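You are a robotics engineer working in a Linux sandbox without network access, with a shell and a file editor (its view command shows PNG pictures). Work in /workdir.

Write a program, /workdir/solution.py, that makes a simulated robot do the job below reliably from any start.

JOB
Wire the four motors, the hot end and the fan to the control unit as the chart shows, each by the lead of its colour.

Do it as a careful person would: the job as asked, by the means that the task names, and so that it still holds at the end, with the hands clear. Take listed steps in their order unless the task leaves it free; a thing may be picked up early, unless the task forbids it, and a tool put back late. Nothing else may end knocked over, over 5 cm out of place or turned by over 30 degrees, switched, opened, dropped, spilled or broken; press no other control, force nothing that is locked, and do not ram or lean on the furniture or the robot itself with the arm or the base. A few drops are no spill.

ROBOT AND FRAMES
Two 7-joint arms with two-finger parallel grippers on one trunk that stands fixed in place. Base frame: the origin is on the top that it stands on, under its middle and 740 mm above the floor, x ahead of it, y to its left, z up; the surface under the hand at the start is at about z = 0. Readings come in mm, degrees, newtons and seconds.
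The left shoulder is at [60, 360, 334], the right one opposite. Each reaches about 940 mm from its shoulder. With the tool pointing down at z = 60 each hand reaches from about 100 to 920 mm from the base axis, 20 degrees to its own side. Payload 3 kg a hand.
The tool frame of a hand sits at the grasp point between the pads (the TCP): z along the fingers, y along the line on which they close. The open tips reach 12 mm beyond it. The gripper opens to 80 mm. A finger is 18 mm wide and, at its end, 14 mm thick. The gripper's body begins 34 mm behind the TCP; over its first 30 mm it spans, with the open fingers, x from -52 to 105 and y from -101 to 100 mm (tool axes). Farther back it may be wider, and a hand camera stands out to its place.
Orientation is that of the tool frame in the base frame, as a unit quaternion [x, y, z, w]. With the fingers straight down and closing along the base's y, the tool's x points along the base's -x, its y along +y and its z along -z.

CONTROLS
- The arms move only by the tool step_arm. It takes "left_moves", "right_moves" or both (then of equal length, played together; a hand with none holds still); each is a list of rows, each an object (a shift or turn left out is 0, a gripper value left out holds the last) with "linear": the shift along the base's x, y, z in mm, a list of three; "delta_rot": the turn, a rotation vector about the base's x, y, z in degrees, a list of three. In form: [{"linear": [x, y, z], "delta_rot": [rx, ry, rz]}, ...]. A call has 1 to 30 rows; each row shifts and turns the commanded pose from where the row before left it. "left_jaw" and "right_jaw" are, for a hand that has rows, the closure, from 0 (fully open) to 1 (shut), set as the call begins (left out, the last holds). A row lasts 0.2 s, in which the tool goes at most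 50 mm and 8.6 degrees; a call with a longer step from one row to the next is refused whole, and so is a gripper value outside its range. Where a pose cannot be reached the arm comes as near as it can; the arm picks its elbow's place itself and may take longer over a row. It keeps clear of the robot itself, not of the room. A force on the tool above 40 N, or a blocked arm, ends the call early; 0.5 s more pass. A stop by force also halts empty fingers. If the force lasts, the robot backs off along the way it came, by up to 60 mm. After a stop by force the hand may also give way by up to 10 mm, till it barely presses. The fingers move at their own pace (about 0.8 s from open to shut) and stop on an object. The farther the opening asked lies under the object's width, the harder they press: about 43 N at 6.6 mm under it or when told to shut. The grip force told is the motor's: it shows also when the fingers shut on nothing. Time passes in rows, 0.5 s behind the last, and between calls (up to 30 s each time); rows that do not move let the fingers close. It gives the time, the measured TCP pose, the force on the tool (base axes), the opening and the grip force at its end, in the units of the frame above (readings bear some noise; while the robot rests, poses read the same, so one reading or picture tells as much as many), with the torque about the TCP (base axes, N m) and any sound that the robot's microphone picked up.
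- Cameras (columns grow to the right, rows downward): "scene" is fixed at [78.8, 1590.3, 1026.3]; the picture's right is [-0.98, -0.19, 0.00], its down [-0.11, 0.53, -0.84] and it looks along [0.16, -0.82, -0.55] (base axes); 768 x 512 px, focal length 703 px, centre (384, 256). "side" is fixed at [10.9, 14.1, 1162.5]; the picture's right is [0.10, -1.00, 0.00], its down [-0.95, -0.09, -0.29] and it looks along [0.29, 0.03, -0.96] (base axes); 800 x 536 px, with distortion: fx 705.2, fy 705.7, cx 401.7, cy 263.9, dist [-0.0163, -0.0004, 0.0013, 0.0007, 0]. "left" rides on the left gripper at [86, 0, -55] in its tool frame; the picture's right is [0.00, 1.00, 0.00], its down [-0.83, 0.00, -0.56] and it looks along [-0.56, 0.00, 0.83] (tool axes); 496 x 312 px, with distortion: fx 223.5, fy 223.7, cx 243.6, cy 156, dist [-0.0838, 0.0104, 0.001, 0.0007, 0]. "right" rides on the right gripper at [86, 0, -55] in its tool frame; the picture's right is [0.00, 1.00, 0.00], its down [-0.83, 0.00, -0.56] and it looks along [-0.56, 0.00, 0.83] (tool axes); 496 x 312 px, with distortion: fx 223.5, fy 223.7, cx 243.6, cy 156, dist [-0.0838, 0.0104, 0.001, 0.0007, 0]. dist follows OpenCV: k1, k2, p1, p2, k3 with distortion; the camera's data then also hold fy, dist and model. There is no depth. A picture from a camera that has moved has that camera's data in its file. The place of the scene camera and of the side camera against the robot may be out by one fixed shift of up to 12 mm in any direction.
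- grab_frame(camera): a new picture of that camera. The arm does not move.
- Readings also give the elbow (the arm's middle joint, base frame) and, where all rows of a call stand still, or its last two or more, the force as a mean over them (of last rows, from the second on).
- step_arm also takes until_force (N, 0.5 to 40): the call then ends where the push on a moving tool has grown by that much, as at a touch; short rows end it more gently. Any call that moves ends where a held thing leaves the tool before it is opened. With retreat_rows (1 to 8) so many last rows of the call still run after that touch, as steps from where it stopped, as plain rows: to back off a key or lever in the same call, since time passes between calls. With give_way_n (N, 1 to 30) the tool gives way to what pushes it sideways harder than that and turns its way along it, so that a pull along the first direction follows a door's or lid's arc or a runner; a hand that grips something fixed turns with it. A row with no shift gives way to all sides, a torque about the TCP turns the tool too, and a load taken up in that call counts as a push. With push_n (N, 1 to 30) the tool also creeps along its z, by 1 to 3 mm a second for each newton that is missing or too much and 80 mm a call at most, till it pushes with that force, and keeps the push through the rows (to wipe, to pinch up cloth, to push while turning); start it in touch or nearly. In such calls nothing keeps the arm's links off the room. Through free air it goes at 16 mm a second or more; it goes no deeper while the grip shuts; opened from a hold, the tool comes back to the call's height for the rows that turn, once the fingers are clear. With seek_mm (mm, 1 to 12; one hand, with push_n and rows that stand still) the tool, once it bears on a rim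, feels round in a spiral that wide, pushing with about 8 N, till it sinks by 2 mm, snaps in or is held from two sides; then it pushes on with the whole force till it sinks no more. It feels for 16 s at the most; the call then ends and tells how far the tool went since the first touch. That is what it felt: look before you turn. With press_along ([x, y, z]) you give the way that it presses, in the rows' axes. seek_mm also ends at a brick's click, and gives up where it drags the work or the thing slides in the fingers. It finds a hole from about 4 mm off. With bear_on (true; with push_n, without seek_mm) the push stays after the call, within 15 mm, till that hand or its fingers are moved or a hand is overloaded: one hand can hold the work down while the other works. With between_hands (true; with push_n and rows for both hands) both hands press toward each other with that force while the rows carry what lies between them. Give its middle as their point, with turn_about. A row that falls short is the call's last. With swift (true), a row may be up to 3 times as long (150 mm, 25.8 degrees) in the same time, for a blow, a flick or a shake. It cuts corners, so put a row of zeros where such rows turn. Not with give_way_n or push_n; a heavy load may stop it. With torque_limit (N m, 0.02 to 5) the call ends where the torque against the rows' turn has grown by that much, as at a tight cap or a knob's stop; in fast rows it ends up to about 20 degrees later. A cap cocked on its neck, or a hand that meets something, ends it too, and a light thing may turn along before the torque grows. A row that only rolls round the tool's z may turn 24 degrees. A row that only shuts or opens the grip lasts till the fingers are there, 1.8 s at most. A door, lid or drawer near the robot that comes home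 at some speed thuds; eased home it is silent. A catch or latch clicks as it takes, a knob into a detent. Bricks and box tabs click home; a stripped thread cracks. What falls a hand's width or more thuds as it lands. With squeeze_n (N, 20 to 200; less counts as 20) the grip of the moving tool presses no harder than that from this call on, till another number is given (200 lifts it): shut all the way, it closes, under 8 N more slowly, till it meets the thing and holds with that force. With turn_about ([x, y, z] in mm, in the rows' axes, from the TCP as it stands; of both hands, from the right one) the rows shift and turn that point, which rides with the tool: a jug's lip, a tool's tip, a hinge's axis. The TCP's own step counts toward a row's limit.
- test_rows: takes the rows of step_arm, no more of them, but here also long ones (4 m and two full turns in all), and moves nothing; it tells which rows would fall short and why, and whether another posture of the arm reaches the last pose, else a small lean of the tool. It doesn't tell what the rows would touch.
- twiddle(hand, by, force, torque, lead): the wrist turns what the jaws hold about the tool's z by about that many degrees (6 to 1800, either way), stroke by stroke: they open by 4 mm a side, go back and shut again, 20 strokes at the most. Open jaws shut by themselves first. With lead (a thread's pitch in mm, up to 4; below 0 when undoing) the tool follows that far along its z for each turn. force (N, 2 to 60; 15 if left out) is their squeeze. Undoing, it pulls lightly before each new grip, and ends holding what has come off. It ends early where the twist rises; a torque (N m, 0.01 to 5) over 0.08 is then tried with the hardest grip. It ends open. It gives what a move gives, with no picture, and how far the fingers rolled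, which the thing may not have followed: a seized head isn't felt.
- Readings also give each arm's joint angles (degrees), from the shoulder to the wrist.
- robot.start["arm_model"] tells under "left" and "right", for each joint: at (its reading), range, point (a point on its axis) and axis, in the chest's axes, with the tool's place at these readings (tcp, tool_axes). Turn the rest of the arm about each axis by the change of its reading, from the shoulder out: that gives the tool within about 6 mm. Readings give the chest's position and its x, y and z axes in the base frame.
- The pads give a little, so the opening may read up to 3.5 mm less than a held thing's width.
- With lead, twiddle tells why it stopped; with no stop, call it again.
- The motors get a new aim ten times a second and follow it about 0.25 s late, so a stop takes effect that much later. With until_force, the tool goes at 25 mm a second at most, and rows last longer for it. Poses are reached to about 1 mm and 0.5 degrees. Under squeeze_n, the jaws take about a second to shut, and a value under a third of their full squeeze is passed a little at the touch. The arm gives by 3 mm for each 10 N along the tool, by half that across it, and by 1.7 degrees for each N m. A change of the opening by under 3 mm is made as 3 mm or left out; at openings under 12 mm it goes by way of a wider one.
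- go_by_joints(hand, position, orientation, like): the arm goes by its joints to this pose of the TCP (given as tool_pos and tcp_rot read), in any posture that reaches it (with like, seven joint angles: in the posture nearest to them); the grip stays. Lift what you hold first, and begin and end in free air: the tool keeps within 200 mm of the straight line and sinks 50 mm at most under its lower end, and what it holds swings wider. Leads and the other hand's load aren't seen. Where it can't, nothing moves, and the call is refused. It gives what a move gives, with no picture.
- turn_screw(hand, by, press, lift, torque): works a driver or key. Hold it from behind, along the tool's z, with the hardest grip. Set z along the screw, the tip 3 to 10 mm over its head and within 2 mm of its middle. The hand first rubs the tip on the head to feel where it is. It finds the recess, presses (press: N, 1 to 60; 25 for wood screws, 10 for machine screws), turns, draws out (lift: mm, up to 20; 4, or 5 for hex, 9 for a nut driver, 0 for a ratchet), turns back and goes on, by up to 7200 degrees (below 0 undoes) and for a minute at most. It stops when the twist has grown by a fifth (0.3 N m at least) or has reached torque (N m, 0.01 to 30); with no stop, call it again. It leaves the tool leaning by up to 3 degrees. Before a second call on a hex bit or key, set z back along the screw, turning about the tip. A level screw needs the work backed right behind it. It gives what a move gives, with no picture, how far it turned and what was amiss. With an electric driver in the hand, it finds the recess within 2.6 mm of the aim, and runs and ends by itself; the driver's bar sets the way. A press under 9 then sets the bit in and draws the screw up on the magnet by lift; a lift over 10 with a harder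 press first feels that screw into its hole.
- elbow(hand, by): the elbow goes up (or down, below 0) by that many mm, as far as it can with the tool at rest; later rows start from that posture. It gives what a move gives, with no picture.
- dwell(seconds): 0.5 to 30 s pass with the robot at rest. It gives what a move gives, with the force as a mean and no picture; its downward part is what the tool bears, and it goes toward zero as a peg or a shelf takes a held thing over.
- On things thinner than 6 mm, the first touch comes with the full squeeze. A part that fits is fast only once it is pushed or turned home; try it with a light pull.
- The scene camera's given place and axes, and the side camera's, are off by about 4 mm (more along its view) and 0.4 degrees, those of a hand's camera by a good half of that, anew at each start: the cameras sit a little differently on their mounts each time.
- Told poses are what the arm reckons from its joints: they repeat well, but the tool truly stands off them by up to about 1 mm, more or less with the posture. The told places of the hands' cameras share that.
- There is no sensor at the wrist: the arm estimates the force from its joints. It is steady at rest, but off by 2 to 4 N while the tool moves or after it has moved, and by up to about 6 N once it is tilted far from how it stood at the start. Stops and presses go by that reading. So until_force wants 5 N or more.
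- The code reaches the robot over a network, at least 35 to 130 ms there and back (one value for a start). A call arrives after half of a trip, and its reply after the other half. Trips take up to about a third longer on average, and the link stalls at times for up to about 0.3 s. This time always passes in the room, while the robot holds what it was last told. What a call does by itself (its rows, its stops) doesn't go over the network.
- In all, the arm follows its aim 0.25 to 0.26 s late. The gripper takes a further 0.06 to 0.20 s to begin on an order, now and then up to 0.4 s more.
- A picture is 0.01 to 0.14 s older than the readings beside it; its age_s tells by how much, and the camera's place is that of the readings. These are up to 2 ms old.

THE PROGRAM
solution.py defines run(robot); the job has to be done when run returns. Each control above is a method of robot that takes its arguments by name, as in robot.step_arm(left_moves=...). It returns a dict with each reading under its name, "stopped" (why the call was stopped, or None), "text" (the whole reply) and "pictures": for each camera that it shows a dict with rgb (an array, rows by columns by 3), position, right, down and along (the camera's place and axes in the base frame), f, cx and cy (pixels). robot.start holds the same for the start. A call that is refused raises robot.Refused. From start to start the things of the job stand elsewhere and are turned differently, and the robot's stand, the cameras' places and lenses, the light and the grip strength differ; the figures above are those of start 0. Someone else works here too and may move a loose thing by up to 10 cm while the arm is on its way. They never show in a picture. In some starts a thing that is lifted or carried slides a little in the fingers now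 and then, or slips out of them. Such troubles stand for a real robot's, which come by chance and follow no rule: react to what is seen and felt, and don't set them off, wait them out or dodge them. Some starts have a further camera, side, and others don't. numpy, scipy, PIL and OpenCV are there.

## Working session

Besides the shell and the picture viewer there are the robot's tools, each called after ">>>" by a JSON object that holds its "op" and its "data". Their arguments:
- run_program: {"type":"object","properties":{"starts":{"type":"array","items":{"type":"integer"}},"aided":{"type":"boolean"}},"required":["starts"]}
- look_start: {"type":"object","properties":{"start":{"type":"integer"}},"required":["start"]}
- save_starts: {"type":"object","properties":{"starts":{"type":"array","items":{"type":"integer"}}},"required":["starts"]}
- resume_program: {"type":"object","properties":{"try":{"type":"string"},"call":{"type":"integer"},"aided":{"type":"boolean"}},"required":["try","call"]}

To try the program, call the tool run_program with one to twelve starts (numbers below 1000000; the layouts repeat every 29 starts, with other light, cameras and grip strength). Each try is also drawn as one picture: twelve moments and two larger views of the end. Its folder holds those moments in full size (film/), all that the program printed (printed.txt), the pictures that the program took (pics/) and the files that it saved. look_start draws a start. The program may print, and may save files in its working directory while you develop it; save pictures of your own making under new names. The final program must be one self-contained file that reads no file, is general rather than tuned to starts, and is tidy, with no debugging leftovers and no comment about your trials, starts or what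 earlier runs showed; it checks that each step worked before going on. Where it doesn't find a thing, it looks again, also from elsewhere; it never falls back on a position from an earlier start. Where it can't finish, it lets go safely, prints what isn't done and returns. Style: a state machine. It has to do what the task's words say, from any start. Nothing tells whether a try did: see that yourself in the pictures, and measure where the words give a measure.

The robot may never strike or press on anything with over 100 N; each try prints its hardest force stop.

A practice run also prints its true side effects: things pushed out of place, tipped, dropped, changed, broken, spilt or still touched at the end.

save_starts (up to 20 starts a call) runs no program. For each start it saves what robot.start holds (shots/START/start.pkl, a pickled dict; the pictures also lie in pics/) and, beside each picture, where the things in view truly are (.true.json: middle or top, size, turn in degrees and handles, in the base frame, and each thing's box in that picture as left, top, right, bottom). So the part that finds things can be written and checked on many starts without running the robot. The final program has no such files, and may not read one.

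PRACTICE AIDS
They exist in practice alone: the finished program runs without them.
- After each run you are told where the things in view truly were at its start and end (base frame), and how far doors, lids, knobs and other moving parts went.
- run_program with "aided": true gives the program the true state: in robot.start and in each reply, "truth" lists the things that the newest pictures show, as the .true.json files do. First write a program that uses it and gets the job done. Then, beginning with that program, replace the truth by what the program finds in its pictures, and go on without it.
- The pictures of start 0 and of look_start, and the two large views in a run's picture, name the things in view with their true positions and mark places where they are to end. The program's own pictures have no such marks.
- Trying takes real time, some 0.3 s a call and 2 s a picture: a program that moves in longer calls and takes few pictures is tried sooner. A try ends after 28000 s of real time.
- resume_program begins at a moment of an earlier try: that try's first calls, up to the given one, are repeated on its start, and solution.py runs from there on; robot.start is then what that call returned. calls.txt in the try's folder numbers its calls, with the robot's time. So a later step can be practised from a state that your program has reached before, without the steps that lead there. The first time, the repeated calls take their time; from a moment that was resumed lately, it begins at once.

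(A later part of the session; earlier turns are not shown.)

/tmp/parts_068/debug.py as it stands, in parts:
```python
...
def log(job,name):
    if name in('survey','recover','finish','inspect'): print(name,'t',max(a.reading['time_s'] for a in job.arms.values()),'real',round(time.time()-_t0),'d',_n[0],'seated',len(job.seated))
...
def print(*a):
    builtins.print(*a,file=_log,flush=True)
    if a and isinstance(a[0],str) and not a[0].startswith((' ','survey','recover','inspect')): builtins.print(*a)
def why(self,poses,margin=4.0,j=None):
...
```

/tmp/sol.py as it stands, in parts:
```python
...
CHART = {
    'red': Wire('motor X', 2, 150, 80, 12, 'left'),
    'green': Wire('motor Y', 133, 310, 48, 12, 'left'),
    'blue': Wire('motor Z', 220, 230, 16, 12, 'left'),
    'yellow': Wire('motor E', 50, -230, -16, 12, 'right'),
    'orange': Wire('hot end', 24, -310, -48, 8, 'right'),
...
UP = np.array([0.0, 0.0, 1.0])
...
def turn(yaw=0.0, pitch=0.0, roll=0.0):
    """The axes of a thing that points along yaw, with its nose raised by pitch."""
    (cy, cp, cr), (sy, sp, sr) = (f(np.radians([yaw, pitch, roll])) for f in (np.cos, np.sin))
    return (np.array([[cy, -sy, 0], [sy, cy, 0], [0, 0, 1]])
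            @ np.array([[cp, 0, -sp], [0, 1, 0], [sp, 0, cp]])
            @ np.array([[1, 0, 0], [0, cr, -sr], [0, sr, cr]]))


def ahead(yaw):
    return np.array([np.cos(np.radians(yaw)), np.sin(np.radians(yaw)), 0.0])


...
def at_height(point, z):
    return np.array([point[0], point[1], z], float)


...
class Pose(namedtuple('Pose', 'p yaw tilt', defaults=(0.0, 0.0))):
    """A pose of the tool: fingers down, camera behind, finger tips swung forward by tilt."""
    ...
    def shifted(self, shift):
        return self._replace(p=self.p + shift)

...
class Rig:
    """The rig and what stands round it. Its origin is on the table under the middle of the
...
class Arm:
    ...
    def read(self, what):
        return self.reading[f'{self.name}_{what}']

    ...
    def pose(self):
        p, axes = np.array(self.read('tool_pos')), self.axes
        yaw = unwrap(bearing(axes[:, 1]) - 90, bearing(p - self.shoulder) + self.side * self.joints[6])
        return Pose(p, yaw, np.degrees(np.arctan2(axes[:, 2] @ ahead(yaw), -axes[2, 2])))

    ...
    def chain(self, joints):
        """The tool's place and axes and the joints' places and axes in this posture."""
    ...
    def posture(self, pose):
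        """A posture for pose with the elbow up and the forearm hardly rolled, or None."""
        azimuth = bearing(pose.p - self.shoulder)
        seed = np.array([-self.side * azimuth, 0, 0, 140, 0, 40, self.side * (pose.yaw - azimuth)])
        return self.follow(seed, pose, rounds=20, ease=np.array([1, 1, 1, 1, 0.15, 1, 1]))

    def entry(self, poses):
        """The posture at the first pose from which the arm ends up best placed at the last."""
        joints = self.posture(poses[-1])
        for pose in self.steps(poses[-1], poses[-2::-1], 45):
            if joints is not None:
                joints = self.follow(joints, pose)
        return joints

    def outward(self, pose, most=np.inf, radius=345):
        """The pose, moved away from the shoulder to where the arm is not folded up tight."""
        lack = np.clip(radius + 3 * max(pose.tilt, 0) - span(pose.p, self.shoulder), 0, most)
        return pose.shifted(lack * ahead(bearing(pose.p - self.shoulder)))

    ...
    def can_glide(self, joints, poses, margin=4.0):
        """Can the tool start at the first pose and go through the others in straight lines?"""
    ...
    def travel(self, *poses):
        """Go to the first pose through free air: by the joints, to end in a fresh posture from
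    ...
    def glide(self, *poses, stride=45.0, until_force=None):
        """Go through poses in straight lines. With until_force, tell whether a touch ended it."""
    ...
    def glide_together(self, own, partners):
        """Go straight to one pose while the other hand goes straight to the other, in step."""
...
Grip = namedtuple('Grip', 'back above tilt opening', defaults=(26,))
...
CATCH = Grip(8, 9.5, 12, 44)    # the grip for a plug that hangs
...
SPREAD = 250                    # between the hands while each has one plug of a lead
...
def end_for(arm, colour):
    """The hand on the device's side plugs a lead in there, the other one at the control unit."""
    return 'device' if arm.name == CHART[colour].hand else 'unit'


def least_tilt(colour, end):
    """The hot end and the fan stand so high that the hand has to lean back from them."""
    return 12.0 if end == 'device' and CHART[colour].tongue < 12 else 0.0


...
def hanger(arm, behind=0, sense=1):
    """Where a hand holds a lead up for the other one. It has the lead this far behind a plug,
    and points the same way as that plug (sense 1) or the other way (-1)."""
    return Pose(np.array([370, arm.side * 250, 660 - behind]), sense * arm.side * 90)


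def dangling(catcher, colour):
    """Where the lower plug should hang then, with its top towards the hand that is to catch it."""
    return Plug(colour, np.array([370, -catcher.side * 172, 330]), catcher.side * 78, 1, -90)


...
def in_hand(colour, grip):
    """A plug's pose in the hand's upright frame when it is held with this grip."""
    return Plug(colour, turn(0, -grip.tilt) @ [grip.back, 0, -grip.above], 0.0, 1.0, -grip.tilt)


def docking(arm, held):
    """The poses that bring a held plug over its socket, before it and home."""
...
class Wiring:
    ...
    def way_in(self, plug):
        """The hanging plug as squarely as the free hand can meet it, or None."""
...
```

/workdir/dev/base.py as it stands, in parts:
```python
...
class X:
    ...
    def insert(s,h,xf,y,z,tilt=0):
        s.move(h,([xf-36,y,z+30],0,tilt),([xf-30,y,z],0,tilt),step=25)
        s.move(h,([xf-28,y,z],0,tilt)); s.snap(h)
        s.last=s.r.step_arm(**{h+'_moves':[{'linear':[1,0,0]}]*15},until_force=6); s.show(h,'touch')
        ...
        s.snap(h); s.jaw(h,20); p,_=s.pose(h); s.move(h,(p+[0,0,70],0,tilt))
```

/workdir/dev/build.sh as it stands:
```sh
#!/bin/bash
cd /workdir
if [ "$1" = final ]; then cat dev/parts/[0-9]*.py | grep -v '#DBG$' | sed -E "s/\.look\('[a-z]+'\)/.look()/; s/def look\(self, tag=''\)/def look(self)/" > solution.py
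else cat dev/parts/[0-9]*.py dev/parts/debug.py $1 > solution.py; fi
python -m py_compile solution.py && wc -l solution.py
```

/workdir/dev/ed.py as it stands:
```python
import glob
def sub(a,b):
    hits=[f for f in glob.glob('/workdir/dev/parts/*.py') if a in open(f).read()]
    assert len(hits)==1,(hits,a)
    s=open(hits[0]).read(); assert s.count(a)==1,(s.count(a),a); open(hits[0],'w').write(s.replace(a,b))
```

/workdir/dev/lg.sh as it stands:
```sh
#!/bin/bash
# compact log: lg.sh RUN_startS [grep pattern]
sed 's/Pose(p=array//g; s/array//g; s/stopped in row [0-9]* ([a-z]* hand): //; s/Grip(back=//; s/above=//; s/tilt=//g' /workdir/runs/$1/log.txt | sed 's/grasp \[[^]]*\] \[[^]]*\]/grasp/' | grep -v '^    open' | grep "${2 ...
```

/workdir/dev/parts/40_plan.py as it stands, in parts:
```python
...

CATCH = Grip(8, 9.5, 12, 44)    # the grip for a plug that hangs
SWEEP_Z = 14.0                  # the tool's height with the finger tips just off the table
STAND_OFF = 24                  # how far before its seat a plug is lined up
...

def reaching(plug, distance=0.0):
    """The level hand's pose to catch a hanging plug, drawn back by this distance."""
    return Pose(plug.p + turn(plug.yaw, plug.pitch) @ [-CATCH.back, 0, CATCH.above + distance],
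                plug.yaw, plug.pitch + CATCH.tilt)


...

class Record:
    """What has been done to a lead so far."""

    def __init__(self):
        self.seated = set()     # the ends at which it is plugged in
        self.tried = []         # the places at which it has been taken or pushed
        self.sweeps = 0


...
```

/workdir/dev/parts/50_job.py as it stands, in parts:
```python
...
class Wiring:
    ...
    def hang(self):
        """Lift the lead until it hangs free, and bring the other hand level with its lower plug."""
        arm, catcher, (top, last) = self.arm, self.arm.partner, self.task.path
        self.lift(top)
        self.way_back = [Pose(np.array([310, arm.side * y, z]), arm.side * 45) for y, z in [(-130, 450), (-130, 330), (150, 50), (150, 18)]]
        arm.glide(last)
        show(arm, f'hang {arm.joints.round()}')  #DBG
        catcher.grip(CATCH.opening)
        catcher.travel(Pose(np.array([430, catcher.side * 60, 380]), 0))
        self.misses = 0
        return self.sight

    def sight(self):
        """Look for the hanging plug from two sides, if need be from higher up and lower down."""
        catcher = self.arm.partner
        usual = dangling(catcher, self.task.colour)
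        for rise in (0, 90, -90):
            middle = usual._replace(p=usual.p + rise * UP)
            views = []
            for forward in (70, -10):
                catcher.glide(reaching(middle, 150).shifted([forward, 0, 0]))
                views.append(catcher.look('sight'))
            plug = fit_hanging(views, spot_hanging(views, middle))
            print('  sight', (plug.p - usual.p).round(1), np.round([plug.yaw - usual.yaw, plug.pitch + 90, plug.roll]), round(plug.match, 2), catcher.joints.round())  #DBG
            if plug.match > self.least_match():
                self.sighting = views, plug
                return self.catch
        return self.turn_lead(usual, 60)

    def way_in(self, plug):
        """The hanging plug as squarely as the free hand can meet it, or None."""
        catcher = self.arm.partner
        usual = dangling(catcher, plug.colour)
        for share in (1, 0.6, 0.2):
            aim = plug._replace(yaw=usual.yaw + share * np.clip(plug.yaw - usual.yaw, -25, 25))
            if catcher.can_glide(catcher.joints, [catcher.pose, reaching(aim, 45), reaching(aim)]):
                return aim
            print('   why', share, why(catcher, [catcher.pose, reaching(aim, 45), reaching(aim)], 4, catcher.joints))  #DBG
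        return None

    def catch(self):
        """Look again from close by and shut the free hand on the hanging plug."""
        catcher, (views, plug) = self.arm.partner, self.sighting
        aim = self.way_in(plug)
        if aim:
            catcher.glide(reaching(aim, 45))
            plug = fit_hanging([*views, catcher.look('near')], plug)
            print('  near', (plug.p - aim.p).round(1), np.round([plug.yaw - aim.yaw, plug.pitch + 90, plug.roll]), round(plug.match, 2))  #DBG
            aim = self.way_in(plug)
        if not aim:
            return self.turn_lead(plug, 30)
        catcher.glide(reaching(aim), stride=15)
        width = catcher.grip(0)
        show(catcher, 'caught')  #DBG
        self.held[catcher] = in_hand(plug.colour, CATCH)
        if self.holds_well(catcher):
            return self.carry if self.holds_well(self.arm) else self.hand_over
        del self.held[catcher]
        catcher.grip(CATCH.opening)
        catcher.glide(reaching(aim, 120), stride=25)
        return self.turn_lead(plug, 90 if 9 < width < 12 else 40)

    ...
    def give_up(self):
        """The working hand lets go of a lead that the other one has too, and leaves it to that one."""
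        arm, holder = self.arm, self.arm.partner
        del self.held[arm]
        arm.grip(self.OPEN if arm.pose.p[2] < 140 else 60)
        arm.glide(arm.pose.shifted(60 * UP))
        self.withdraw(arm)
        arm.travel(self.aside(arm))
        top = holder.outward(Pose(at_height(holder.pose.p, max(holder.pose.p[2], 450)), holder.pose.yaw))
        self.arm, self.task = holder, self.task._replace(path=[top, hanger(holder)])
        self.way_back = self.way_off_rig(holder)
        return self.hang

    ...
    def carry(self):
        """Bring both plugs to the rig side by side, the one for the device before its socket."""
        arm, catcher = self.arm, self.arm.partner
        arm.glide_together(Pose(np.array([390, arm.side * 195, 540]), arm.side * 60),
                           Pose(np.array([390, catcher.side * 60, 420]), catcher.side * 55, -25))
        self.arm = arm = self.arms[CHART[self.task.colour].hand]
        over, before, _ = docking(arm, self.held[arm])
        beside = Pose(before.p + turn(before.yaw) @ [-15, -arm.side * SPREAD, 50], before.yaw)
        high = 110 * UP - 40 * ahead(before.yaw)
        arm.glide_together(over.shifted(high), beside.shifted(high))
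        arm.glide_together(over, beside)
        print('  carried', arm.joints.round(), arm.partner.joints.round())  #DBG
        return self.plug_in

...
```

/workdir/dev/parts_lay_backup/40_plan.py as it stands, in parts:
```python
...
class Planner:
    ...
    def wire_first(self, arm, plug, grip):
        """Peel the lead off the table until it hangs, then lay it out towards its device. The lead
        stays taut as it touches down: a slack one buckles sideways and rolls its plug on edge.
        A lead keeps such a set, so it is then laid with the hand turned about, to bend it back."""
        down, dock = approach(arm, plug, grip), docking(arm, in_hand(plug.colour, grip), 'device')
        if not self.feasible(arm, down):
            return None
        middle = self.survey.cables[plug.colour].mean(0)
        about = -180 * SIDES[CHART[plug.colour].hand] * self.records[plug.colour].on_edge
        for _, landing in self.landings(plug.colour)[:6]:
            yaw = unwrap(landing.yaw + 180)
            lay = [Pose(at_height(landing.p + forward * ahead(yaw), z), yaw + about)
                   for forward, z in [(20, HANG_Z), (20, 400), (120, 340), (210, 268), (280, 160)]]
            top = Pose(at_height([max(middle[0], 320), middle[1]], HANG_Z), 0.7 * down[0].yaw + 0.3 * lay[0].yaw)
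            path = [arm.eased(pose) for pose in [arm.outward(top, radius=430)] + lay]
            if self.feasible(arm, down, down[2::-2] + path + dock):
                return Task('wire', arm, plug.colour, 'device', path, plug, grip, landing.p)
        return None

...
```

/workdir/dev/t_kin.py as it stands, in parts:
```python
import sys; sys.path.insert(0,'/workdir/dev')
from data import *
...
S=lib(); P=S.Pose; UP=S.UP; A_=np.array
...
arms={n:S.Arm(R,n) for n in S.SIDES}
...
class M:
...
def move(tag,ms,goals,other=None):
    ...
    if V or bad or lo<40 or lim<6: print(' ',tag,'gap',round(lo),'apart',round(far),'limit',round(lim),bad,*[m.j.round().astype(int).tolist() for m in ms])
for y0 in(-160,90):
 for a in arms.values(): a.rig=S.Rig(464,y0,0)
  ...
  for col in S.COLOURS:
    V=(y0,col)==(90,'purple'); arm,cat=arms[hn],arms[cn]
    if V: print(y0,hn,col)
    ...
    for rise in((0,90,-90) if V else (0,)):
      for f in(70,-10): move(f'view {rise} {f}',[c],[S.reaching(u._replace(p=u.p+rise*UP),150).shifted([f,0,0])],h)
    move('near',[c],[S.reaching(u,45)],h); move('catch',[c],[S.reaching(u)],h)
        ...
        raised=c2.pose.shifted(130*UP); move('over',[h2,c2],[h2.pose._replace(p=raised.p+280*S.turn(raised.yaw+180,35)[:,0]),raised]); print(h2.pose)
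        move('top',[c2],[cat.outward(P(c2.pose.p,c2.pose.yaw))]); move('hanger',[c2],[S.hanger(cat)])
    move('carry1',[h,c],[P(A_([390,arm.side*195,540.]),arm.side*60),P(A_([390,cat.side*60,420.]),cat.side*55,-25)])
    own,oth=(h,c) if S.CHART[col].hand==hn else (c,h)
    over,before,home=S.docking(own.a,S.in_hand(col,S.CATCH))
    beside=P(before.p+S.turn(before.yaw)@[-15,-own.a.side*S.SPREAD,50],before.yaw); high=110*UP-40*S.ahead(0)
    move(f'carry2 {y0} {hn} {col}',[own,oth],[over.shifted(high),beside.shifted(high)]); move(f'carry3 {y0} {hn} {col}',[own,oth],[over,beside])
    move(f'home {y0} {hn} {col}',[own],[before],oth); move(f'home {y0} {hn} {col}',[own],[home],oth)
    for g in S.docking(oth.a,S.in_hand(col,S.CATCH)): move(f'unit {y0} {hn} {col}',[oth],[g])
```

```bash
cd /workdir && cat > /tmp/e.py <<'EOF'
import sys; sys.path.insert(0,'/workdir/dev')
from ed import sub
sub('''CATCH = Grip(8, 9.5, 12, 44)    # the grip for a plug that hangs
''','')
sub('''def reaching(plug, distance=0.0):
    """The level hand's pose to catch a hanging plug, drawn back by this distance."""
    return Pose(plug.p + turn(plug.yaw, plug.pitch) @ [-CATCH.back, 0, CATCH.above + distance],
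                plug.yaw, plug.pitch + CATCH.tilt)
''','''def catching(arm, colour):
    """The grip for a plug that hangs."""
    return Grip(8, 9.5, 10, 44) if least_tilt(colour, end_for(arm, colour)) else Grip(4, 9.5, 0, 44)


def reaching(arm, plug, distance=0.0):
    """The level hand's pose to catch a hanging plug, drawn back by this distance."""
    grip = catching(arm, plug.colour)
    return Pose(plug.p + turn(plug.yaw, plug.pitch) @ [-grip.back, 0, grip.above + distance],
                plug.yaw, plug.pitch + grip.tilt)
''')
sub('''class Record:''','''def abreast(arm, held):
    """The way of both hands, side by side, that brings this one's plug down over its socket."""
    over = docking(arm, held)[0]
    beside = Pose(over.p + turn(over.yaw) @ [-10, -arm.side * SPREAD, 0], over.yaw)
    return [(Pose(over.p + 90 * UP, over.yaw), beside.shifted(90 * UP)), (over, beside)]


class Record:''')
sub('''        over, before, _ = docking(arm, self.held[arm])
        beside = Pose(before.p + turn(before.yaw) @ [-15, -arm.side * SPREAD, 50], before.yaw)
        high = 110 * UP - 40 * ahead(before.yaw)
        arm.glide_together(over.shifted(high), beside.shifted(high))
        arm.glide_together(over, beside)
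''','''        for poses in abreast(arm, self.held[arm]):
            arm.glide_together(*poses)
''')
sub("catcher.grip(CATCH.opening)\n        catcher.travel","catcher.grip(catching(catcher, self.task.colour).opening)\n        catcher.travel")
sub("catcher.glide(reaching(middle, 150)","catcher.glide(reaching(catcher, middle, 150)")
sub('''            if catcher.can_glide(catcher.joints, [catcher.pose, reaching(aim, 45), reaching(aim)]):
                return aim
            print('   why', share, why(catcher, [catcher.pose, reaching(aim, 45), reaching(aim)], 4, catcher.joints))  #DBG
''','''            way = [catcher.pose, reaching(catcher, aim, 45), reaching(catcher, aim)]
            if catcher.can_glide(catcher.joints, way):
                return aim
            print('   why', share, why(catcher, way, 4, catcher.joints))  #DBG
''')
sub("        aim = self.way_in(plug)\n        if aim:\n            catcher.glide(reaching(aim, 45))","        grip, aim = catching(catcher, plug.colour), self.way_in(plug)\n        if aim:\n            catcher.glide(reaching(catcher, aim, 45))")
sub("catcher.glide(reaching(aim), stride=15)","catcher.glide(reaching(catcher, aim), stride=15)")
sub("in_hand(plug.colour, CATCH)","in_hand(plug.colour, grip)")
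sub('''        catcher.grip(CATCH.opening)
        catcher.glide(reaching(aim, 120), stride=25)''','''        catcher.grip(grip.opening)
        catcher.glide(reaching(catcher, aim, 120), stride=25)''')
sub('''        top = holder.outward(Pose(at_height(holder.pose.p, max(holder.pose.p[2], 450)), holder.pose.yaw))
''','''        top = holder.outward(Pose(at_height(holder.pose.p, max(holder.pose.p[2], 450)), holder.side * 30), radius=400)
''')
EOF
python /tmp/e.py && dev/build.sh && python - <<'EOF'
import re
s=open('/workdir/dev/t_kin.py').read()
s=s.replace("S.reaching(u","S.reaching(cat,u")
s=s.replace("cat.outward(P(c2.pose.p,c2.pose.yaw))","cat.outward(P(c2.pose.p,cat.side*30),radius=400)")
a=s.index("    over,before,home="); b=s.index("    move(f'home")
s=s[:a]+"""    hd=lambda m:S.in_hand(col,S.catching(m.a,col))
    over,before,home=S.docking(own.a,hd(own))
    for k,g in enumerate(S.abreast(own.a,hd(own))): move(f'carry{k+2} {y0} {hn} {col}',[own,oth],list(g))
"""+s[b:]
s=s.replace("S.docking(oth.a,S.in_hand(col,S.CATCH))","S.docking(oth.a,hd(oth))").replace("in(-160,90)","in(-160,-60,40,90)").replace("V=(y0,col)==(90,'purple')","V=(y0,col,hn)==(90,'red','left')")
open('/workdir/dev/t_kin.py','w').write(s)
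EOF
python dev/t_kin.py 2>&1 | cut -c1-200 | head -70
```

```text
1582 solution.py
  carry3 -160 left purple gap 48 apart 250 limit 6  [15, 2, -15, 167, -34, -1, 34] [44, 22, 6, 128, -4, 31, 53]
  home -160 right orange gap 48 apart 256 limit 4 IK right 25 [ 140.  -11. -160.  165.   -4.   -7.  -17.] [140, -11, -160, 165, -4, -7, -17]
  home -160 right orange gap 48 apart 258 limit 1000000000 IK right 25 [ 140.  -11. -160.  165.   -4.   -7.  -17.] [140, -11, -160, 165, -4, -7, -17]
  carry3 -60 left orange gap 48 apart 250 limit 5  [26, 1, -23, 169, 20, -2, -16] [45, 28, 9, 117, -7, 35, 59]
  home -60 left orange gap 48 apart 256 limit 6  [10, 19, 3, 148, 116, -4, -104]
  carry3 -60 right orange gap 48 apart 250 limit 5  [46, 0, -44, 169, 14, -2, -12] [43, 28, 10, 117, -9, 35, 60]
90 left red
  view 0 70 gap 140 apart 421 limit 41  [29, 7, -8, 133, 98, 84, 40]
  view 0 -10 gap 307 apart 414 limit 28  [32, -4, -5, 146, 101, 81, 37]
  view 90 70 gap 249 apart 399 limit 29  [30, -3, -7, 131, 96, 82, 51]
  view 90 -10 gap 236 apart 347 limit 30  [32, -15, -5, 144, 99, 77, 49]
  view -90 70 gap 241 apart 488 limit 30  [29, 18, -8, 131, 100, 87, 31]
  view -90 -10 gap 386 apart 488 limit 30  [31, 10, -5, 144, 103, 85, 26]
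  near gap 260 apart 473 limit 30  [39, 3, 1, 137, 112, 72, 37]
  catch gap 236 apart 351 limit 37  [42, 7, 4, 132, 116, 68, 36]
  over gap 182 apart 333 limit 10  [17, -44, -11, 113, -8, 111, 96] [42, -6, 5, 128, 111, 62, 52]
Pose(p=array([324.29, 387.06, 624.6 ]), yaw=90, tilt=0.0)
  top gap 1000000000 apart 0 limit 28  [50, 9, 10, 88, -2, 83, 90]
  hanger gap 1000000000 apart 0 limit 5  [32, -30, -7, 98, -4, 112, 114]
  carry1 gap 99 apart 331 limit 10  [28, -32, -1, 119, 0, 93, 87] [30, -21, 2, 129, 27, 75, 79]
  carry2 90 left red gap 46 apart 280 limit 16  [38, -15, -21, 158, -9, 36, 25] [36, 4, 9, 137, -1, 39, 45]
  carry3 90 left red gap 49 apart 250 limit 15  [41, 3, -22, 159, 3, 19, 16] [37, 16, 7, 138, -5, 27, 48]
  home 90 left red gap 48 apart 256 limit 15  [35, 15, -12, 157, 19, 10, 4]
  home 90 left red gap 48 apart 258 limit 17  [34, 17, -13, 153, 18, 12, 4]
  unit 90 left red gap 1000000000 apart 0 limit 37  [48, 34, 8, 106, -7, 40, 60]
  unit 90 left red gap 1000000000 apart 0 limit 58  [48, 41, 7, 104, -8, 35, 61]
  unit 90 left red gap 1000000000 apart 0 limit 56  [47, 43, 7, 101, -8, 37, 59]
```

```bash
cd /workdir && cat > /tmp/k.py <<'EOF'
exec(open('/workdir/dev/t_kin.py').read().split("for y0 in")[0])
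print(arms['right'].limits)
V=False
for y0 in(-160,-60,40,90):
 for a in arms.values(): a.rig=S.Rig(464,y0,0)
 for hn,cn in(('left','right'),('right','left')):
  for col in ('orange','purple','green','yellow'):
    arm,cat=arms[hn],arms[cn]
    h=M(arm,S.hanger(arm)); c=M(cat,P(A_([430,cat.side*60,380.]),0)); u=S.dangling(cat,col)
    move('near',[c],[S.reaching(cat,u,45)],h); move('catch',[c],[S.reaching(cat,u)],h)
    move('carry1',[h,c],[P(A_([390,arm.side*195,540.]),arm.side*60),P(A_([390,cat.side*60,420.]),cat.side*55,-25)])
    own,oth=(h,c) if S.CHART[col].hand==hn else (c,h)
    hd=S.in_hand(col,S.catching(own.a,col)); d=S.docking(own.a,hd); ab=S.abreast(own.a,hd)
    move('c2',[own,oth],list(ab[0]))
    e=own.a.entry([ab[0][0],*d])
    if e is None: print(y0,hn,col,'none'); continue
    dev=max(np.linalg.norm(own.a.chain(j)[0]-ab[0][0].p) for j in np.linspace(own.j,e,11))
    print(y0,hn,col,own.j.round(),e.round(),own.a.posture(d[-1]).round(),'dev',round(dev))
EOF
python /tmp/k.py | cut -c1-200
```

```text
[[-164.  -99. -164.    6. -164.  -33. -209.]
 [ 164.   99.  164.  174.  164.  179.  119.]]
-160 left orange [ 15. -18. -34. 159. -16.  37.  -5.] [-74. -28.  62. 157.  37.  44. -44.] [-33.  18.  17. 160.  12.  -9. -29.] dev 52
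-160 left purple [ 23. -18. -17. 161.  -9.  36.  14.] [ 60. -29. -58. 159. -37.  43.  34.] [ 16.  17.  -9. 162.  -6. -11.  14.] dev 14
-160 left green [ 40.  -8. -11. 151.  -3.  36.  32.] [ 30.  -8.   0. 151.   0.  36.  30.] [ 28.  19.  -0. 147.  -0.  14.  28.] dev 0
-160 left yellow [ 17. -18. -24. 161. -13.  37.   4.] [ -5. -17.  -0. 161.  -0.  36.  -5.] [ -4.  15.   0. 156.   0.   9.  -4.] dev 3
-160 right orange [ 30. -22. -51. 158. -27.  40.   2.] [-74. -28.  62. 157.  37.  44. -44.] [-33.  18.  17. 160.  12.  -9. -29.] dev 71
-160 right purple [ 34. -19. -29. 161. -16.  37.  19.] [ 60. -29. -58. 159. -37.  43.  34.] [ 16.  17.  -9. 162.  -6. -11.  14.] dev 8
-160 right green [ 31.  -8.  -1. 151.  -0.  36.  30.] [ 30.  -8.   0. 151.   0.  36.  30.] [ 28.  19.  -0. 147.  -0.  14.  28.] dev 0
-160 right yellow [ 31. -21. -39. 160. -22.  38.  11.] [ -5. -17.  -0. 161.  -0.  36.  -5.] [ -4.  15.   0. 156.   0.   9.  -4.] dev 8
-60 left orange [ 19. -19. -23. 162. -12.  37.   7.] [-10. -18.   9. 162.   5.  36.  -5.] [ -3.  17.   2. 163.   1. -11.  -3.] dev 4
-60 left purple [ 29. -13.  -7. 157.  -3.  36.  24.] [ 75. -21. -56. 156. -27.  40.  42.] [ 40.  19. -18. 157. -11.  -7.  34.] dev 14
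-60 left green [ 37. -15. -22. 158. -10.  36.  24.] [ 17. -14.   0. 158.   0.  36.  17.] [ 16.  16.  -0. 154.   0.  11.  16.] dev 2
-60 left yellow [ 23. -16. -14. 160.  -7.  36.  15.] [ 11. -16.   0. 160.   0.  36.  11.] [ 10.  15.   0. 155.   0.  10.  10.] dev 1
-60 right orange [ 31. -21. -37. 161. -21.  38.  13.] [-10. -18.   9. 162.   5.  36.  -5.] [ -3.  17.   2. 163.   1. -11.  -3.] dev 10
-60 right purple [ 39. -13. -17. 157.  -7.  36.  27.] [ 75. -21. -56. 156. -27.  40.  42.] [ 40.  19. -18. 157. -11.  -7.  34.] dev 10
-60 right green [ 26. -15. -10. 158.  -4.  36.  20.] [ 17. -14.   0. 158.   0.  36.  17.] [ 16.  16.  -0. 154.   0.  11.  16.] dev 0
-60 right yellow [ 35. -18. -27. 160. -13.  37.  20.] [ 11. -16.   0. 160.   0.  36.  11.] [ 10.  15.   0. 155.   0.  10.  10.] dev 3
40 left orange [ 26. -16. -13. 160.  -6.  36.  18.] [ 72. -31. -64. 158. -41.  45.  43.] [ 28.  18. -15. 161. -10. -10.  24.] dev 23
40 left purple [ 34.  -5.   1. 148.   0.  37.  35.] [ 63.  -5. -29. 148.  -4.  37.  38.] [ 53.  22. -19. 149.  -9.   0.  45.] dev 1
40 left green [ 32. -20. -34. 161. -19.  38.  15.] [  2. -17.   0. 161.   0.  36.   2.] [  1.  15.  -0. 156.   0.   9.   1.] dev 6
40 left yellow [ 29. -11.  -4. 155.  -1.  36.  26.] [ 25. -11.   0. 155.   0.  36.  25.] [ 24.  18.   0. 150.   0.  12.  24.] dev 0
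40 right orange [ 36. -17. -24. 160. -12.  37.  22.] [ 72. -31. -64. 158. -41.  45.  43.] [ 28.  18. -15. 161. -10. -10.  24.] dev 16
40 right purple [ 41.  -5.  -7. 148.  -1.  37.  35.] [ 63.  -5. -29. 148.  -4.  37.  38.] [ 53.  22. -19. 149.  -9.   0.  45.] dev 1
40 right green [ 20. -18. -20. 161. -10.  37.   9.] [  2. -17.   0. 161.   0.  36.   2.] [  1.  15.  -0. 156.   0.   9.   1.] dev 2
40 right yellow [ 39. -11. -15. 155.  -5.  36.  28.] [ 25. -11.   0. 155.   0.  36.  25.] [ 24.  18.   0. 150.   0.  12.  24.] dev 1
90 left orange [ 29. -13.  -8. 157.  -3.  36.  23.] [ 74. -22. -57. 156. -30.  40.  42.] [ 38.  19. -18. 158. -12.  -7.  33.] dev 16
90 left purple [ 36.  -0.   4. 142.   0.  38.  40.] [ 59.  -0. -20. 142.  -0.  38.  40.] [ 57.  25. -18. 143.  -9.   4.  50.] dev 0
90 left green [ 31. -21. -41. 160. -22.  39.  10.] [ -6. -17.  -0. 161.  -0.  36.  -6.] [ -6.  15.  -0. 156.   0.   9.  -6.] dev 8
90 left yellow [ 31.  -7.  -0. 150.  -0.  37.  31.] [ 31.  -7.   0. 150.   0.  37.  31.] [ 29.  20.   0. 146.   0.  15.  29.] dev 0
90 right orange [ 38. -14. -18. 157.  -7.  36.  27.] [ 74. -22. -57. 156. -30.  40.  42.] [ 38.  19. -18. 158. -12.  -7.  33.] dev 11
90 right purple [ 42.  -0.  -2. 142.  -0.  38.  40.] [ 59.  -0. -20. 142.  -0.  38.  40.] [ 57.  25. -18. 143.  -9.   4.  50.] dev 0
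90 right green [ 17. -18. -25. 161. -13.  37.   3.] [ -6. -17.  -0. 161.  -0.  36.  -6.] [ -6.  15.  -0. 156.   0.   9.  -6.] dev 3
90 right yellow [ 41.  -7. -10. 150.  -2.  37.  32.] [ 31.  -7.   0. 150.   0.  37.  31.] [ 29.  20.   0. 146.   0.  15.  29.] dev 0
```

```bash
cd /workdir && cat > /tmp/e.py <<'EOF'
import sys; sys.path.insert(0,'/workdir/dev')
from ed import sub
sub('''        for poses in abreast(arm, self.held[arm]):
            arm.glide_together(*poses)
''','''        high, low = abreast(arm, self.held[arm])
        arm.glide_together(*high)
        arm.travel(high[0], *docking(arm, self.held[arm]))
        arm.glide_together(*low)
''')
EOF
python /tmp/e.py && dev/build.sh && cat > dev/sumr.sh <<'EOF'
#!/bin/bash
# one line a start: sumr.sh RUN
for d in /workdir/runs/$1_start*; do
  f=$d/log.txt
  echo "$(basename $d): $(grep '^finish' $f | cut -c8-60) | tasks $(grep -c '^  plan' $f) pinch $(grep -c '^  plan.* pinch' $f) sweep $(grep -c '^  plan.* sweep' $f) unplug $(grep -c unplugged $f) hang $(grep -c ' hang ' $f) turn $(grep -c ' turned ' $f) seek $(grep -c ' seek ' $f) press $(grep -c ' press ' $f) fb $(grep -c fallback $f) setbacks $(grep -c ^Setback $f) | $(tail -1 $f | cut -c1-50)"
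done
EOF
```

```text
1584 solution.py
```

>>> {"op": "run_program", "data": {"starts": [511,572], "aided": true}}

```text
start 511: the program ran to its end; ended at 3318 s after 2113 calls; force stops 1, the hardest at 71 N; side effects: none; picture: runs/070_start511/film.png
truly, at the start (base frame, mm): red lead middle [204.0, 192.0, 3.0]; red plug middle [195.0, 9.0, 6.0], turned 177.0 degrees; red plug middle [213.0, 375.0, 6.0], turned -3.0 degrees; green lead middle [358.0, 258.0, 3.0]; green plug middle [318.0, 80.0, 6.0], turned 167.0 degrees; green plug middle [398.0, 437.0, 6.0], turned -13.0 degrees; blue lead middle [433.0, 306.0, 3.0]; blue plug middle [420.0, 124.0, 6.0], turned 176.0 degrees; blue plug middle [445.0, 489.0, 6.0], turned -4.0 degrees; yellow lead middle [298.0, -247.0, 3.0]; yellow plug middle [313.0, -430.0, 6.0], turned -175.0 degrees; yellow plug middle [283.0, -65.0, 6.0], turned 5.0 degrees; orange lead middle [429.0, -274.0, 3.0]; orange plug middle [434.0, -457.0, 6.0], turned -178.0 degrees; orange plug middle [423.0, -91.0, 6.0], turned 2.0 degrees; purple lead middle [325.0, -136.0, 3.0]
truly, at the end (base frame, mm): red lead middle [291.0, -12.0, 11.0]; red plug middle [335.0, -159.0, 10.0], turned -114.0 degrees; red plug middle [336.0, 114.0, 8.0], turned 64.0 degrees; green lead middle [387.0, 221.0, 19.0]; green plug middle [454.0, 88.0, 36.0], turned -91.0 degrees; green plug middle [454.0, 350.0, 36.0], turned -88.0 degrees; blue lead middle [283.0, -12.0, 10.0]; blue plug middle [309.0, 150.0, 10.0], turned -80.0 degrees; blue plug middle [323.0, -145.0, 8.0], turned -160.0 degrees; yellow lead middle [296.0, 17.0, 11.0]; yellow plug middle [370.0, 140.0, 12.0], turned -98.0 degrees; yellow plug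 middle [313.0, -119.0, 9.0], turned 26.0 degrees; orange lead middle [294.0, 16.0, 9.0]; orange plug middle [311.0, -133.0, 10.0], turned 4.0 degrees; orange plug middle [360.0, 124.0, 10.0], turned -135.0 degrees; purple lead middle [296.0, -8.0, 16.0]
ked (forearm on something outside); the commanded pose is now the measured one
Setback: the hanging purple plug could not be caught
Setback: the left arm did not arrive: stopped in row 3 (left hand): the held thing left the tool; the commanded pose is now the measured one
Setback: the right arm did not arrive: stopped in row 6 (right hand): the arm was blocked; the commanded pose is now the measured one
Setback: the hanging purple plug could not be caught
Setback: the hanging purple plug could not be caught
Setback: the purple plug is no longer where it lay
Setback: the hanging purple plug could not be caught
Setback: the hanging blue plug could not be caught
Setback: the jaws stopped at 0.0 mm, so they do not have the blue lead alone
Setback: the hanging blue plug could not be caught
Setback: the hand does not fit at the blue lead
Setback: the hanging red plug could not be caught
Setback: the orange plug is no longer where it lay
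Setback: the orange plug does not show clearly
Setback: the yellow plug does not show clearly
Setback: the orange plug does not show clearly
Setback: the fingers came down on something at the yellow plug
Setback: the fingers came down on something at the yellow plug
Setback: the yellow plug is no longer where it lay
Setback: the yellow plug does not show clearly
Setback: the orange plug does not show clearly
Setback: the yellow plug is no longer where it lay
Setback: the fingers came down on something at the purple plug
Setback: the fingers came down on something at the purple plug
Setback: the yellow plug is no longer where it lay
Setback: the fingers came down on something at the purple plug
Setback: the fingers came down on something at the purple plug
Setback: the yellow plug does not show clearly
Setback: the orange plug is no longer where it lay
Setback: the fingers came down on something at the purple plug
Setback: the fingers came down on something at the yellow plug
Setback: the yellow plug does not show clearly
Setback: the fingers came down on something at the orange plug
Setback: the orange plug is no longer where it lay
Setback: the fingers came down on something at the yellow plug
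finish t 3312.2 real 5205 d 560 seated 2
Not done: red lead at the motor X, red lead at the control unit, blue lead at the motor Z, blue lead at the control unit, yellow lead at the motor E, yellow lead at the control unit, orange lead at the hot end, orange lead at the control unit, purple lead at the fan, purple lead at the control unit

start 572: the program ran to its end; ended at 631 s after 462 calls; force stops 0; side effects: none; picture: runs/070_start572/film.png
truly, at the start (base frame, mm): red lead middle [227.0, 281.0, 3.0]; red plug middle [222.0, 98.0, 6.0], turned 178.0 degrees; red plug middle [232.0, 464.0, 6.0], turned -2.0 degrees; green lead middle [431.0, 224.0, 3.0]; green plug middle [450.0, 42.0, 6.0], turned -174.0 degrees; green plug middle [413.0, 406.0, 6.0], turned 6.0 degrees; blue lead middle [324.0, 262.0, 3.0]; blue plug middle [323.0, 79.0, 6.0], turned 180.0 degrees; blue plug middle [325.0, 445.0, 6.0], turned 0.0 degrees; yellow lead middle [231.0, -97.0, 3.0]; yellow plug middle [181.0, -273.0, 6.0], turned 164.0 degrees; yellow plug middle [282.0, 79.0, 6.0], turned -16.0 degrees; orange lead middle [388.0, -301.0, 4.0]; orange plug middle [349.0, -479.0, 6.0], turned 174.0 degrees; orange plug middle [435.0, -125.0, 6.0], turned -11.0 degrees; purple lead middle [380.0, -247.0, 3.0]
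truly, at the end (base frame, mm): red lead middle [227.0, 281.0, 3.0]; red plug middle [222.0, 98.0, 6.0], turned 178.0 degrees; red plug middle [232.0, 464.0, 6.0], turned -2.0 degrees; green lead middle [389.0, 221.0, 17.0]; green plug middle [454.0, 88.0, 36.0], turned -90.0 degrees; green plug middle [454.0, 350.0, 36.0], turned -89.0 degrees; blue lead middle [340.0, 86.0, 11.0]; blue plug middle [362.0, -40.0, 6.0], turned 105.0 degrees; blue plug middle [404.0, 181.0, 9.0], turned 22.0 degrees; yellow lead middle [231.0, -97.0, 3.0]; yellow plug middle [181.0, -273.0, 6.0], turned 164.0 degrees; yellow plug middle [282.0, 79.0, 6.0], turned -16.0 degrees; orange lead middle [388.0, -301.0, 4.0]; orange plug middle [349.0, -479.0, 6.0], turned 174.0 degrees; orange plug middle [435.0, -125.0, 6.0], turned -11.0 degrees; purple lead middle [380.0, -247.0, 3.0]
ocked (forearm on something outside); the commanded pose is now the measured one
Setback: the hanging blue plug could not be caught
Setback: the right arm did not arrive: out of reach
Setback: the right arm did not arrive: out of reach
Setback: the right arm did not arrive: out of reach
Setback: the right arm did not arrive: out of reach
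Setback: the right arm did not arrive: out of reach
Setback: the right arm did not arrive: out of reach
Setback: the right arm did not arrive: out of reach
Setback: the right arm did not arrive: out of reach
Setback: the right arm did not arrive: out of reach
Setback: the right arm did not arrive: out of reach
Setback: the right arm did not arrive: out of reach
Setback: the right arm did not arrive: out of reach
Setback: the right arm did not arrive: out of reach
Setback: the right arm did not arrive: out of reach
Setback: the right arm did not arrive: out of reach
Setback: the right arm did not arrive: out of reach
Setback: the right arm did not arrive: out of reach
Setback: the right arm did not arrive: out of reach
Setback: the right arm did not arrive: out of reach
Setback: the right arm did not arrive: out of reach
Setback: the right arm did not arrive: out of reach
Setback: the right arm did not arrive: out of reach
Setback: the right arm did not arrive: out of reach
Setback: the right arm did not arrive: out of reach
Setback: the right arm did not arrive: out of reach
Setback: the right arm did not arrive: out of reach
Setback: the right arm did not arrive: out of reach
Setback: the right arm did not arrive: out of reach
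Setback: the right arm did not arrive: out of reach
Setback: the right arm did not arrive: out of reach
Setback: the right arm did not arrive: out of reach
Setback: the right arm did not arrive: out of reach
Setback: the right arm did not arrive: out of reach
Setback: the right arm did not arrive: out of reach
Setback: the right arm did not arrive: out of reach
Setback: the right arm did not arrive: out of reach
Setback: the right arm did not arrive: out of reach
Setback: the right arm did not arrive: out of reach
finish t 626.4 real 1070 d 119 seated 2
Setback: the right arm did not arrive: out of reach
Not done: red lead at the motor X, red lead at the control unit, blue lead at the motor Z, blue lead at the control unit, yellow lead at the motor E, yellow lead at the control unit, orange lead at the hot end, orange lead at the control unit, purple lead at the fan, purple lead at the control unit
```

```bash
cd /workdir && dev/lg.sh 070_start572 . 190 | grep -v options | head -90
```

```text
  unit [(0.83, ([464.,  41.,   0.])), (0.88, ([465.,  41.,   0.]))]
  unit [(0.83, ([464.,  41.,   0.])), (0.88, ([465.,  41.,   0.])), (0.8, ([464.,  40.,   0.])), (0.87, ([465.,  41.,   0.]))]
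  rig left 0.55 [464.7  40.4   0. ] 0.1 [ 2.9  2.3 -3.6]
  rig right 0.65 [465.3  39.8   0. ] -0.08 [-0.3 -2.3  0.4]
survey t 35.6 real 33 d 8 seated 0
  plan left green pick 16 (([412., 407.]), 100) 2, 10.3, 0, opening=26) 660 90
  plug [414.2 406.8   4.7] [97.  0.  1.] 0.61
    grasp [414.6 404.7  15.5] 96.6 0.3 F [-1.2, 2.7, -0.5] w 15.2  
    hang [  4. -30.   9.  98.   5. 112. 104.] [370.7 251.2 660.1] 90.3 -0.3 F [-1.4, 0.9, -0.4] w 15.2  
  sight [-1.9 -2.1 -4.8] [ 3. -3. -1.] 0.62 [ 29.  -4.  -2. 146. 101.  81.  37.]
  near [ 0.4 -1.4  0.5] [-10.  -3.  -2.] 0.62
    caught [368.9 157.8 328.6] -84.9 -92.7 F [-1.5, -0.1, 2.3] w 15.2  
  held right [  3.2  -0.3 -10.6] [-0.8 -0.3 -1.1] [-1.6  0.1] 0.63 15.2
  held left [  2.1  -0.7 -10.6] [ 0.  -0.7  0.2] [3.  0.6] 0.59 15.2
  carried [  2.   0.  -0. 162.  -0.  18.   2.] [ 40.  26.  12. 120. -10.  34.  58.]
  held left [  2.   -0.1 -10.6] [-0.1  0.6  0.1] [-0.2  0.7] 0.68 15.2
    push [-0.   0.  -0.7] [452.2 350.5  46.6] -0.0 -0.6 F [-16.8, -0.8, 1.9] w 15.2  snap
  held right [  3.3  -0.  -10.3] [0.1 0.2 0.3] [0.9 0.9] 0.68 15.2
    push [-1.4  0.3 -0. ] [450.7  88.1  47. ] 0.2 -0.3 F [-18.7, -4.3, 5.3] w 15.2  snap
survey t 103.3 real 151 d 19 seated 2
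  plan left blue pinch 172 (([324., 115.]), -96) 0, 10.5, 0, opening=16) 625 90
    pinched [ 0.8 -0.1  0. ] [324.7 114.6  13.7] -96.5 -0.1 F [-2.4, 0.0, -0.6] w 2.8  
    hang [ -4. -35.  14. 107.   8. 107.  99.] [369.7 250.8 624.8] 89.8 0.0 F [0.1, -0.5, -1.1] w 2.8  
  sight [  2.7  26.6 -28.2] [-26.  -4.   6.] 0.54 [ 29.  -4.  -2. 146. 102.  81.  37.]
  near [ 0.9 -2.3  1. ] [-9. -6.  5.] 0.5
    caught [371.4 186.7 306. ] -102.7 -95.5 F [-2.3, -0.2, 0.8] w 10.2  
    turned 90 [423.6 175.5 651.8] 0.3 -0.1 F [-1.4, 1.2, 1.0] w 2.8  
  sight [-3.2  6.8  1. ] [  2. -16.  -0.] 0.68 [ 26.  -4.   0. 146. 102.  81.  37.]
  near [ 0.3 -1.7 -1.2] [-2. -6. -0.] 0.67
    caught [369.6 167.6 333. ] -77.5 -95.8 F [-1.9, -0.4, 0.9] w 15.2  
  held right [ 4.8 -0.6 -8. ] [ 0.8 -0.6  1.5] [-0.3  0.7] 0.65 15.2
    hang [ 31. -30.  -7.  98.  -4. 112. 114.] [ 369.8 -248.6  660.1] -89.8 0.1 F [-0.6, 0.5, 0.4] w 15.2  
  sight [  3.2 -55.4 -10.9] [ 2. -8. -6.] 0.71 [ 29.  -4.  -2. 146. 102.  80.  37.]
  near [0.7 1.7 0.1] [ 3. -6. -7.] 0.71
    caught [ 375.2 -215.9  322.1] 83.5 -95.8 F [-1.7, 1.4, -2.1] w 15.2  
  held left [ 4.3 -1.4 -8.8] [ 0.3 -1.4  0.7] [0.5 0.2] 0.7 15.2
  held right [ 4.3 -0.7 -8.4] [-0.5 -0.1 -0.4] [0.3 0.8] 0.64 15.2
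    hang [ 32. -30.  -7.  98.  -4. 112. 114.] [370.1 249.9 660.7] 90.2 -0.1 F [-1.5, 0.7, -0.7] w 15.2  
  sight [24.6 65.1  8.5] [14. 16. 19.] 0.35 [ 29.  -4.  -2. 146. 101.  81.  37.]
  sight [26.3 60.4  6.6] [-2. 15. 15.] 0.34 [ 28. -15.  -1. 144. 100.  78.  49.]
  sight [16.3 63.9  2.6] [ 9. 10. -2.] 0.37 [ 29.   9.  -3. 144. 103.  84.  26.]
    turned 60 [437.8 211.6 660.3] 30.3 0.0 F [-1.8, 0.5, 0.0] w 15.2  
  sight [40.3  9.3 14. ] [ -8.  -3. -34.] 0.41 [ 29.  -4.  -2. 146. 102.  81.  37.]
  near [ 0.4 -3.8  1.7] [  1.  -9. -28.] 0.38
    caught [411.4 167.7 348.3] -84.5 -98.8 F [-0.8, -0.4, 0.5] w 5.0  
    turned 40 [412.9 180.8 644.3] -9.6 -0.0 F [-1.7, 0.7, 0.4] w 15.2  
  sight [19.4 -0.4 -8.3] [18. 14. 55.] 0.54 [ 26.  -4.   0. 146. 102.  81.  37.]
  near [ 0.1 -2.3  0.3] [ 4. 19. 51.] 0.51
    caught [394.2 162.3 329.1] -56.2 -71.3 F [-0.7, -1.1, 1.2] w 9.9  
    turned 90 [358.7 195.3 652.9] 79.7 0.3 F [-0.8, 1.3, -1.0] w 15.2  
  sight [ 3.6 -5.  -4.5] [-51.  13.   2.] 0.35 [ 28.  -4.  -1. 146. 102.  81.  37.]
  sight [ 9.7 -7.4  1.3] [-28. -17.  41.] 0.33 [ 28. -14.  -0. 144. 100.  79.  49.]
  sight [ 3.1 -3.3 -7.7] [  2. -25.   5.] 0.59 [ 28.  10.  -2. 144. 103.  84.  25.]
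  near [-0.9 -0.5  3. ] [  4. -48.   4.] 0.62
   why 1 ('hit', ([-81.,  88., 291.]), -73, -132, ([-195., -269.,  547.]), ([ 29.,  35.,   9., 126., 120., 119.,  19.]))
   why 0.6 ('hit', ([-82.,  87., 291.]), -75, -132, ([-197., -269.,  549.]), ([ 29.,  34.,  10., 127., 121., 119.,  18.]))
   why 0.2 ('hit', ([-83.,  87., 291.]), -77, -132, ([-199., -270.,  552.]), ([ 29.,  34.,  10., 128., 123., 118.,  17.]))
    turned 30 [371.  201.7 657.3] 50.3 -0.2 F [-0.3, -0.7, 0.0] w 15.2  
  sight [-8.9 -5.3  6.7] [-26.  13. -37.] 0.38 [ 26.  -4.   0. 146. 101.  81.  38.]
  sight [-5.7  2.7  3.2] [-16. -22.  19.] 0.37 [ 30. -15.  -2. 144. 100.  78.  49.]
  sight [-2.6  1.2 -2.1] [  7. -31.  14.] 0.49 [ 28.   9.  -2. 144. 103.  84.  26.]
  near [ 2.1 -0.4  1.8] [-23. -47.   6.] 0.54
    caught [368.9 163.4 325.2] -94.4 -137.6 F [-3.0, 1.1, 0.5] w 15.2  
  held right [ 4.   0.1 -9.3] [0.  0.1 0.2] [ 1.2 -0. ] 0.71 15.2
  held left [ 4.3 -0.6 -8.9] [-0.1  0.8 -0.1] [0.4 2.4] 0.65 15.2
    hang [ 18. -30.   1.  98.   0. 112. 109.] [ 369.2 -250.4  659.8] -89.7 -0.1 F [-0.2, -0.3, 0.7] w 15.2  
  sight [ -1.7 -60.1  13.8] [16.  8. 25.] 0.39 [ 28.  -4.  -2. 146. 102.  81.  37.]
  sight [ -3.5 -64.7  12.2] [ 8.  1. 16.] 0.43 [ 28. -15.  -0. 144. 100.  78.  50.]
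  near [1.4 3.1 2.9] [ 5. -4. 13.] 0.42
    caught [ 368.6 -223.4  348.8] 91.2 -94.0 F [-0.9, 0.5, 1.2] w 14.9  
  held left [ 4.6  0.4 -8.8] [0.6 0.4 0.7] [-3.2 28.4] 0.29 14.9
    turned 40 [ 381.7 -183.   644.9] -49.8 0.4 F [-0.8, -0.7, 0.1] w 15.2  
  sight [16.4 -3.  -7.7] [-45.  39. -36.] 0.53 [ 25.  -4.   2. 146. 102.  81.  37.]
  near [-1.9 -3.2 -0.9] [-28.  31. -37.] 0.53
    caught [ 388.7 -173.7  329.7] 53.3 -58.6 F [-1.9, 2.3, -0.7] w 10.2  
    turned 90 [ 374.9 -175.   653.9] 40.0 -0.1 F [0.4, -0.9, 0.3] w 15.2  
  sight [ -7.9 -10.8  -2.1] [-6. 18. -3.] 0.6 [ 24.  -4.   2. 146. 102.  81.  37.]
  near [2.3 6.4 1.1] [-5. 37.  1.] 0.58
    caught [ 366.1 -172.   338. ] 66.2 -53.0 F [-3.0, 0.9, 0.3] w 0.0  
    turned 40 [ 378.  -164.6  655.6] 80.0 -0.1 F [-0.6, -0.8, 0.6] w 15.2  
  sight [-0.4 -1.   0.5] [-2. 24. 23.] 0.66 [ 24.  -4.   2. 146. 102.  81.  37.]
  near [0.4 2.6 0.4] [-8. 33. 26.] 0.63
    caught [ 372.4 -165.3  339.2] 67.9 -56.4 F [-1.7, 0.6, -0.6] w 15.2  
  held left [ 5.4 -0.7 -7.8] [ 1.4 -0.7  1.7] [-1.1  3. ] 0.67 15.2
  held right [ 4.2 -0.8 -9.1] [ 0.1 -0.9  0.3] [-1.2 -0. ] 0.71 15.2
Setback: the right arm did not arrive: the arm was blocked (forearm on something outside); the commanded pose is now the measured one
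    hang [ 21. -30.  -1.  98.  -1. 112. 110.] [369.5 249.9 660.3] 90.2 0.1 F [-1.4, 0.7, -0.6] w 15.2  
  sight [-43.8  52.   45.9] [-38.   4.  10.] 0.45 [ 29.  -4.  -2. 146. 102.  81.  37.]
  near [-1.5 -1.  -1. ] [-23.   6.   4.] 0.45
    caught [323.2 214.9 380.2] -103.0 -83.7 F [-1.5, 0.6, 2.2] w 2.5  
```

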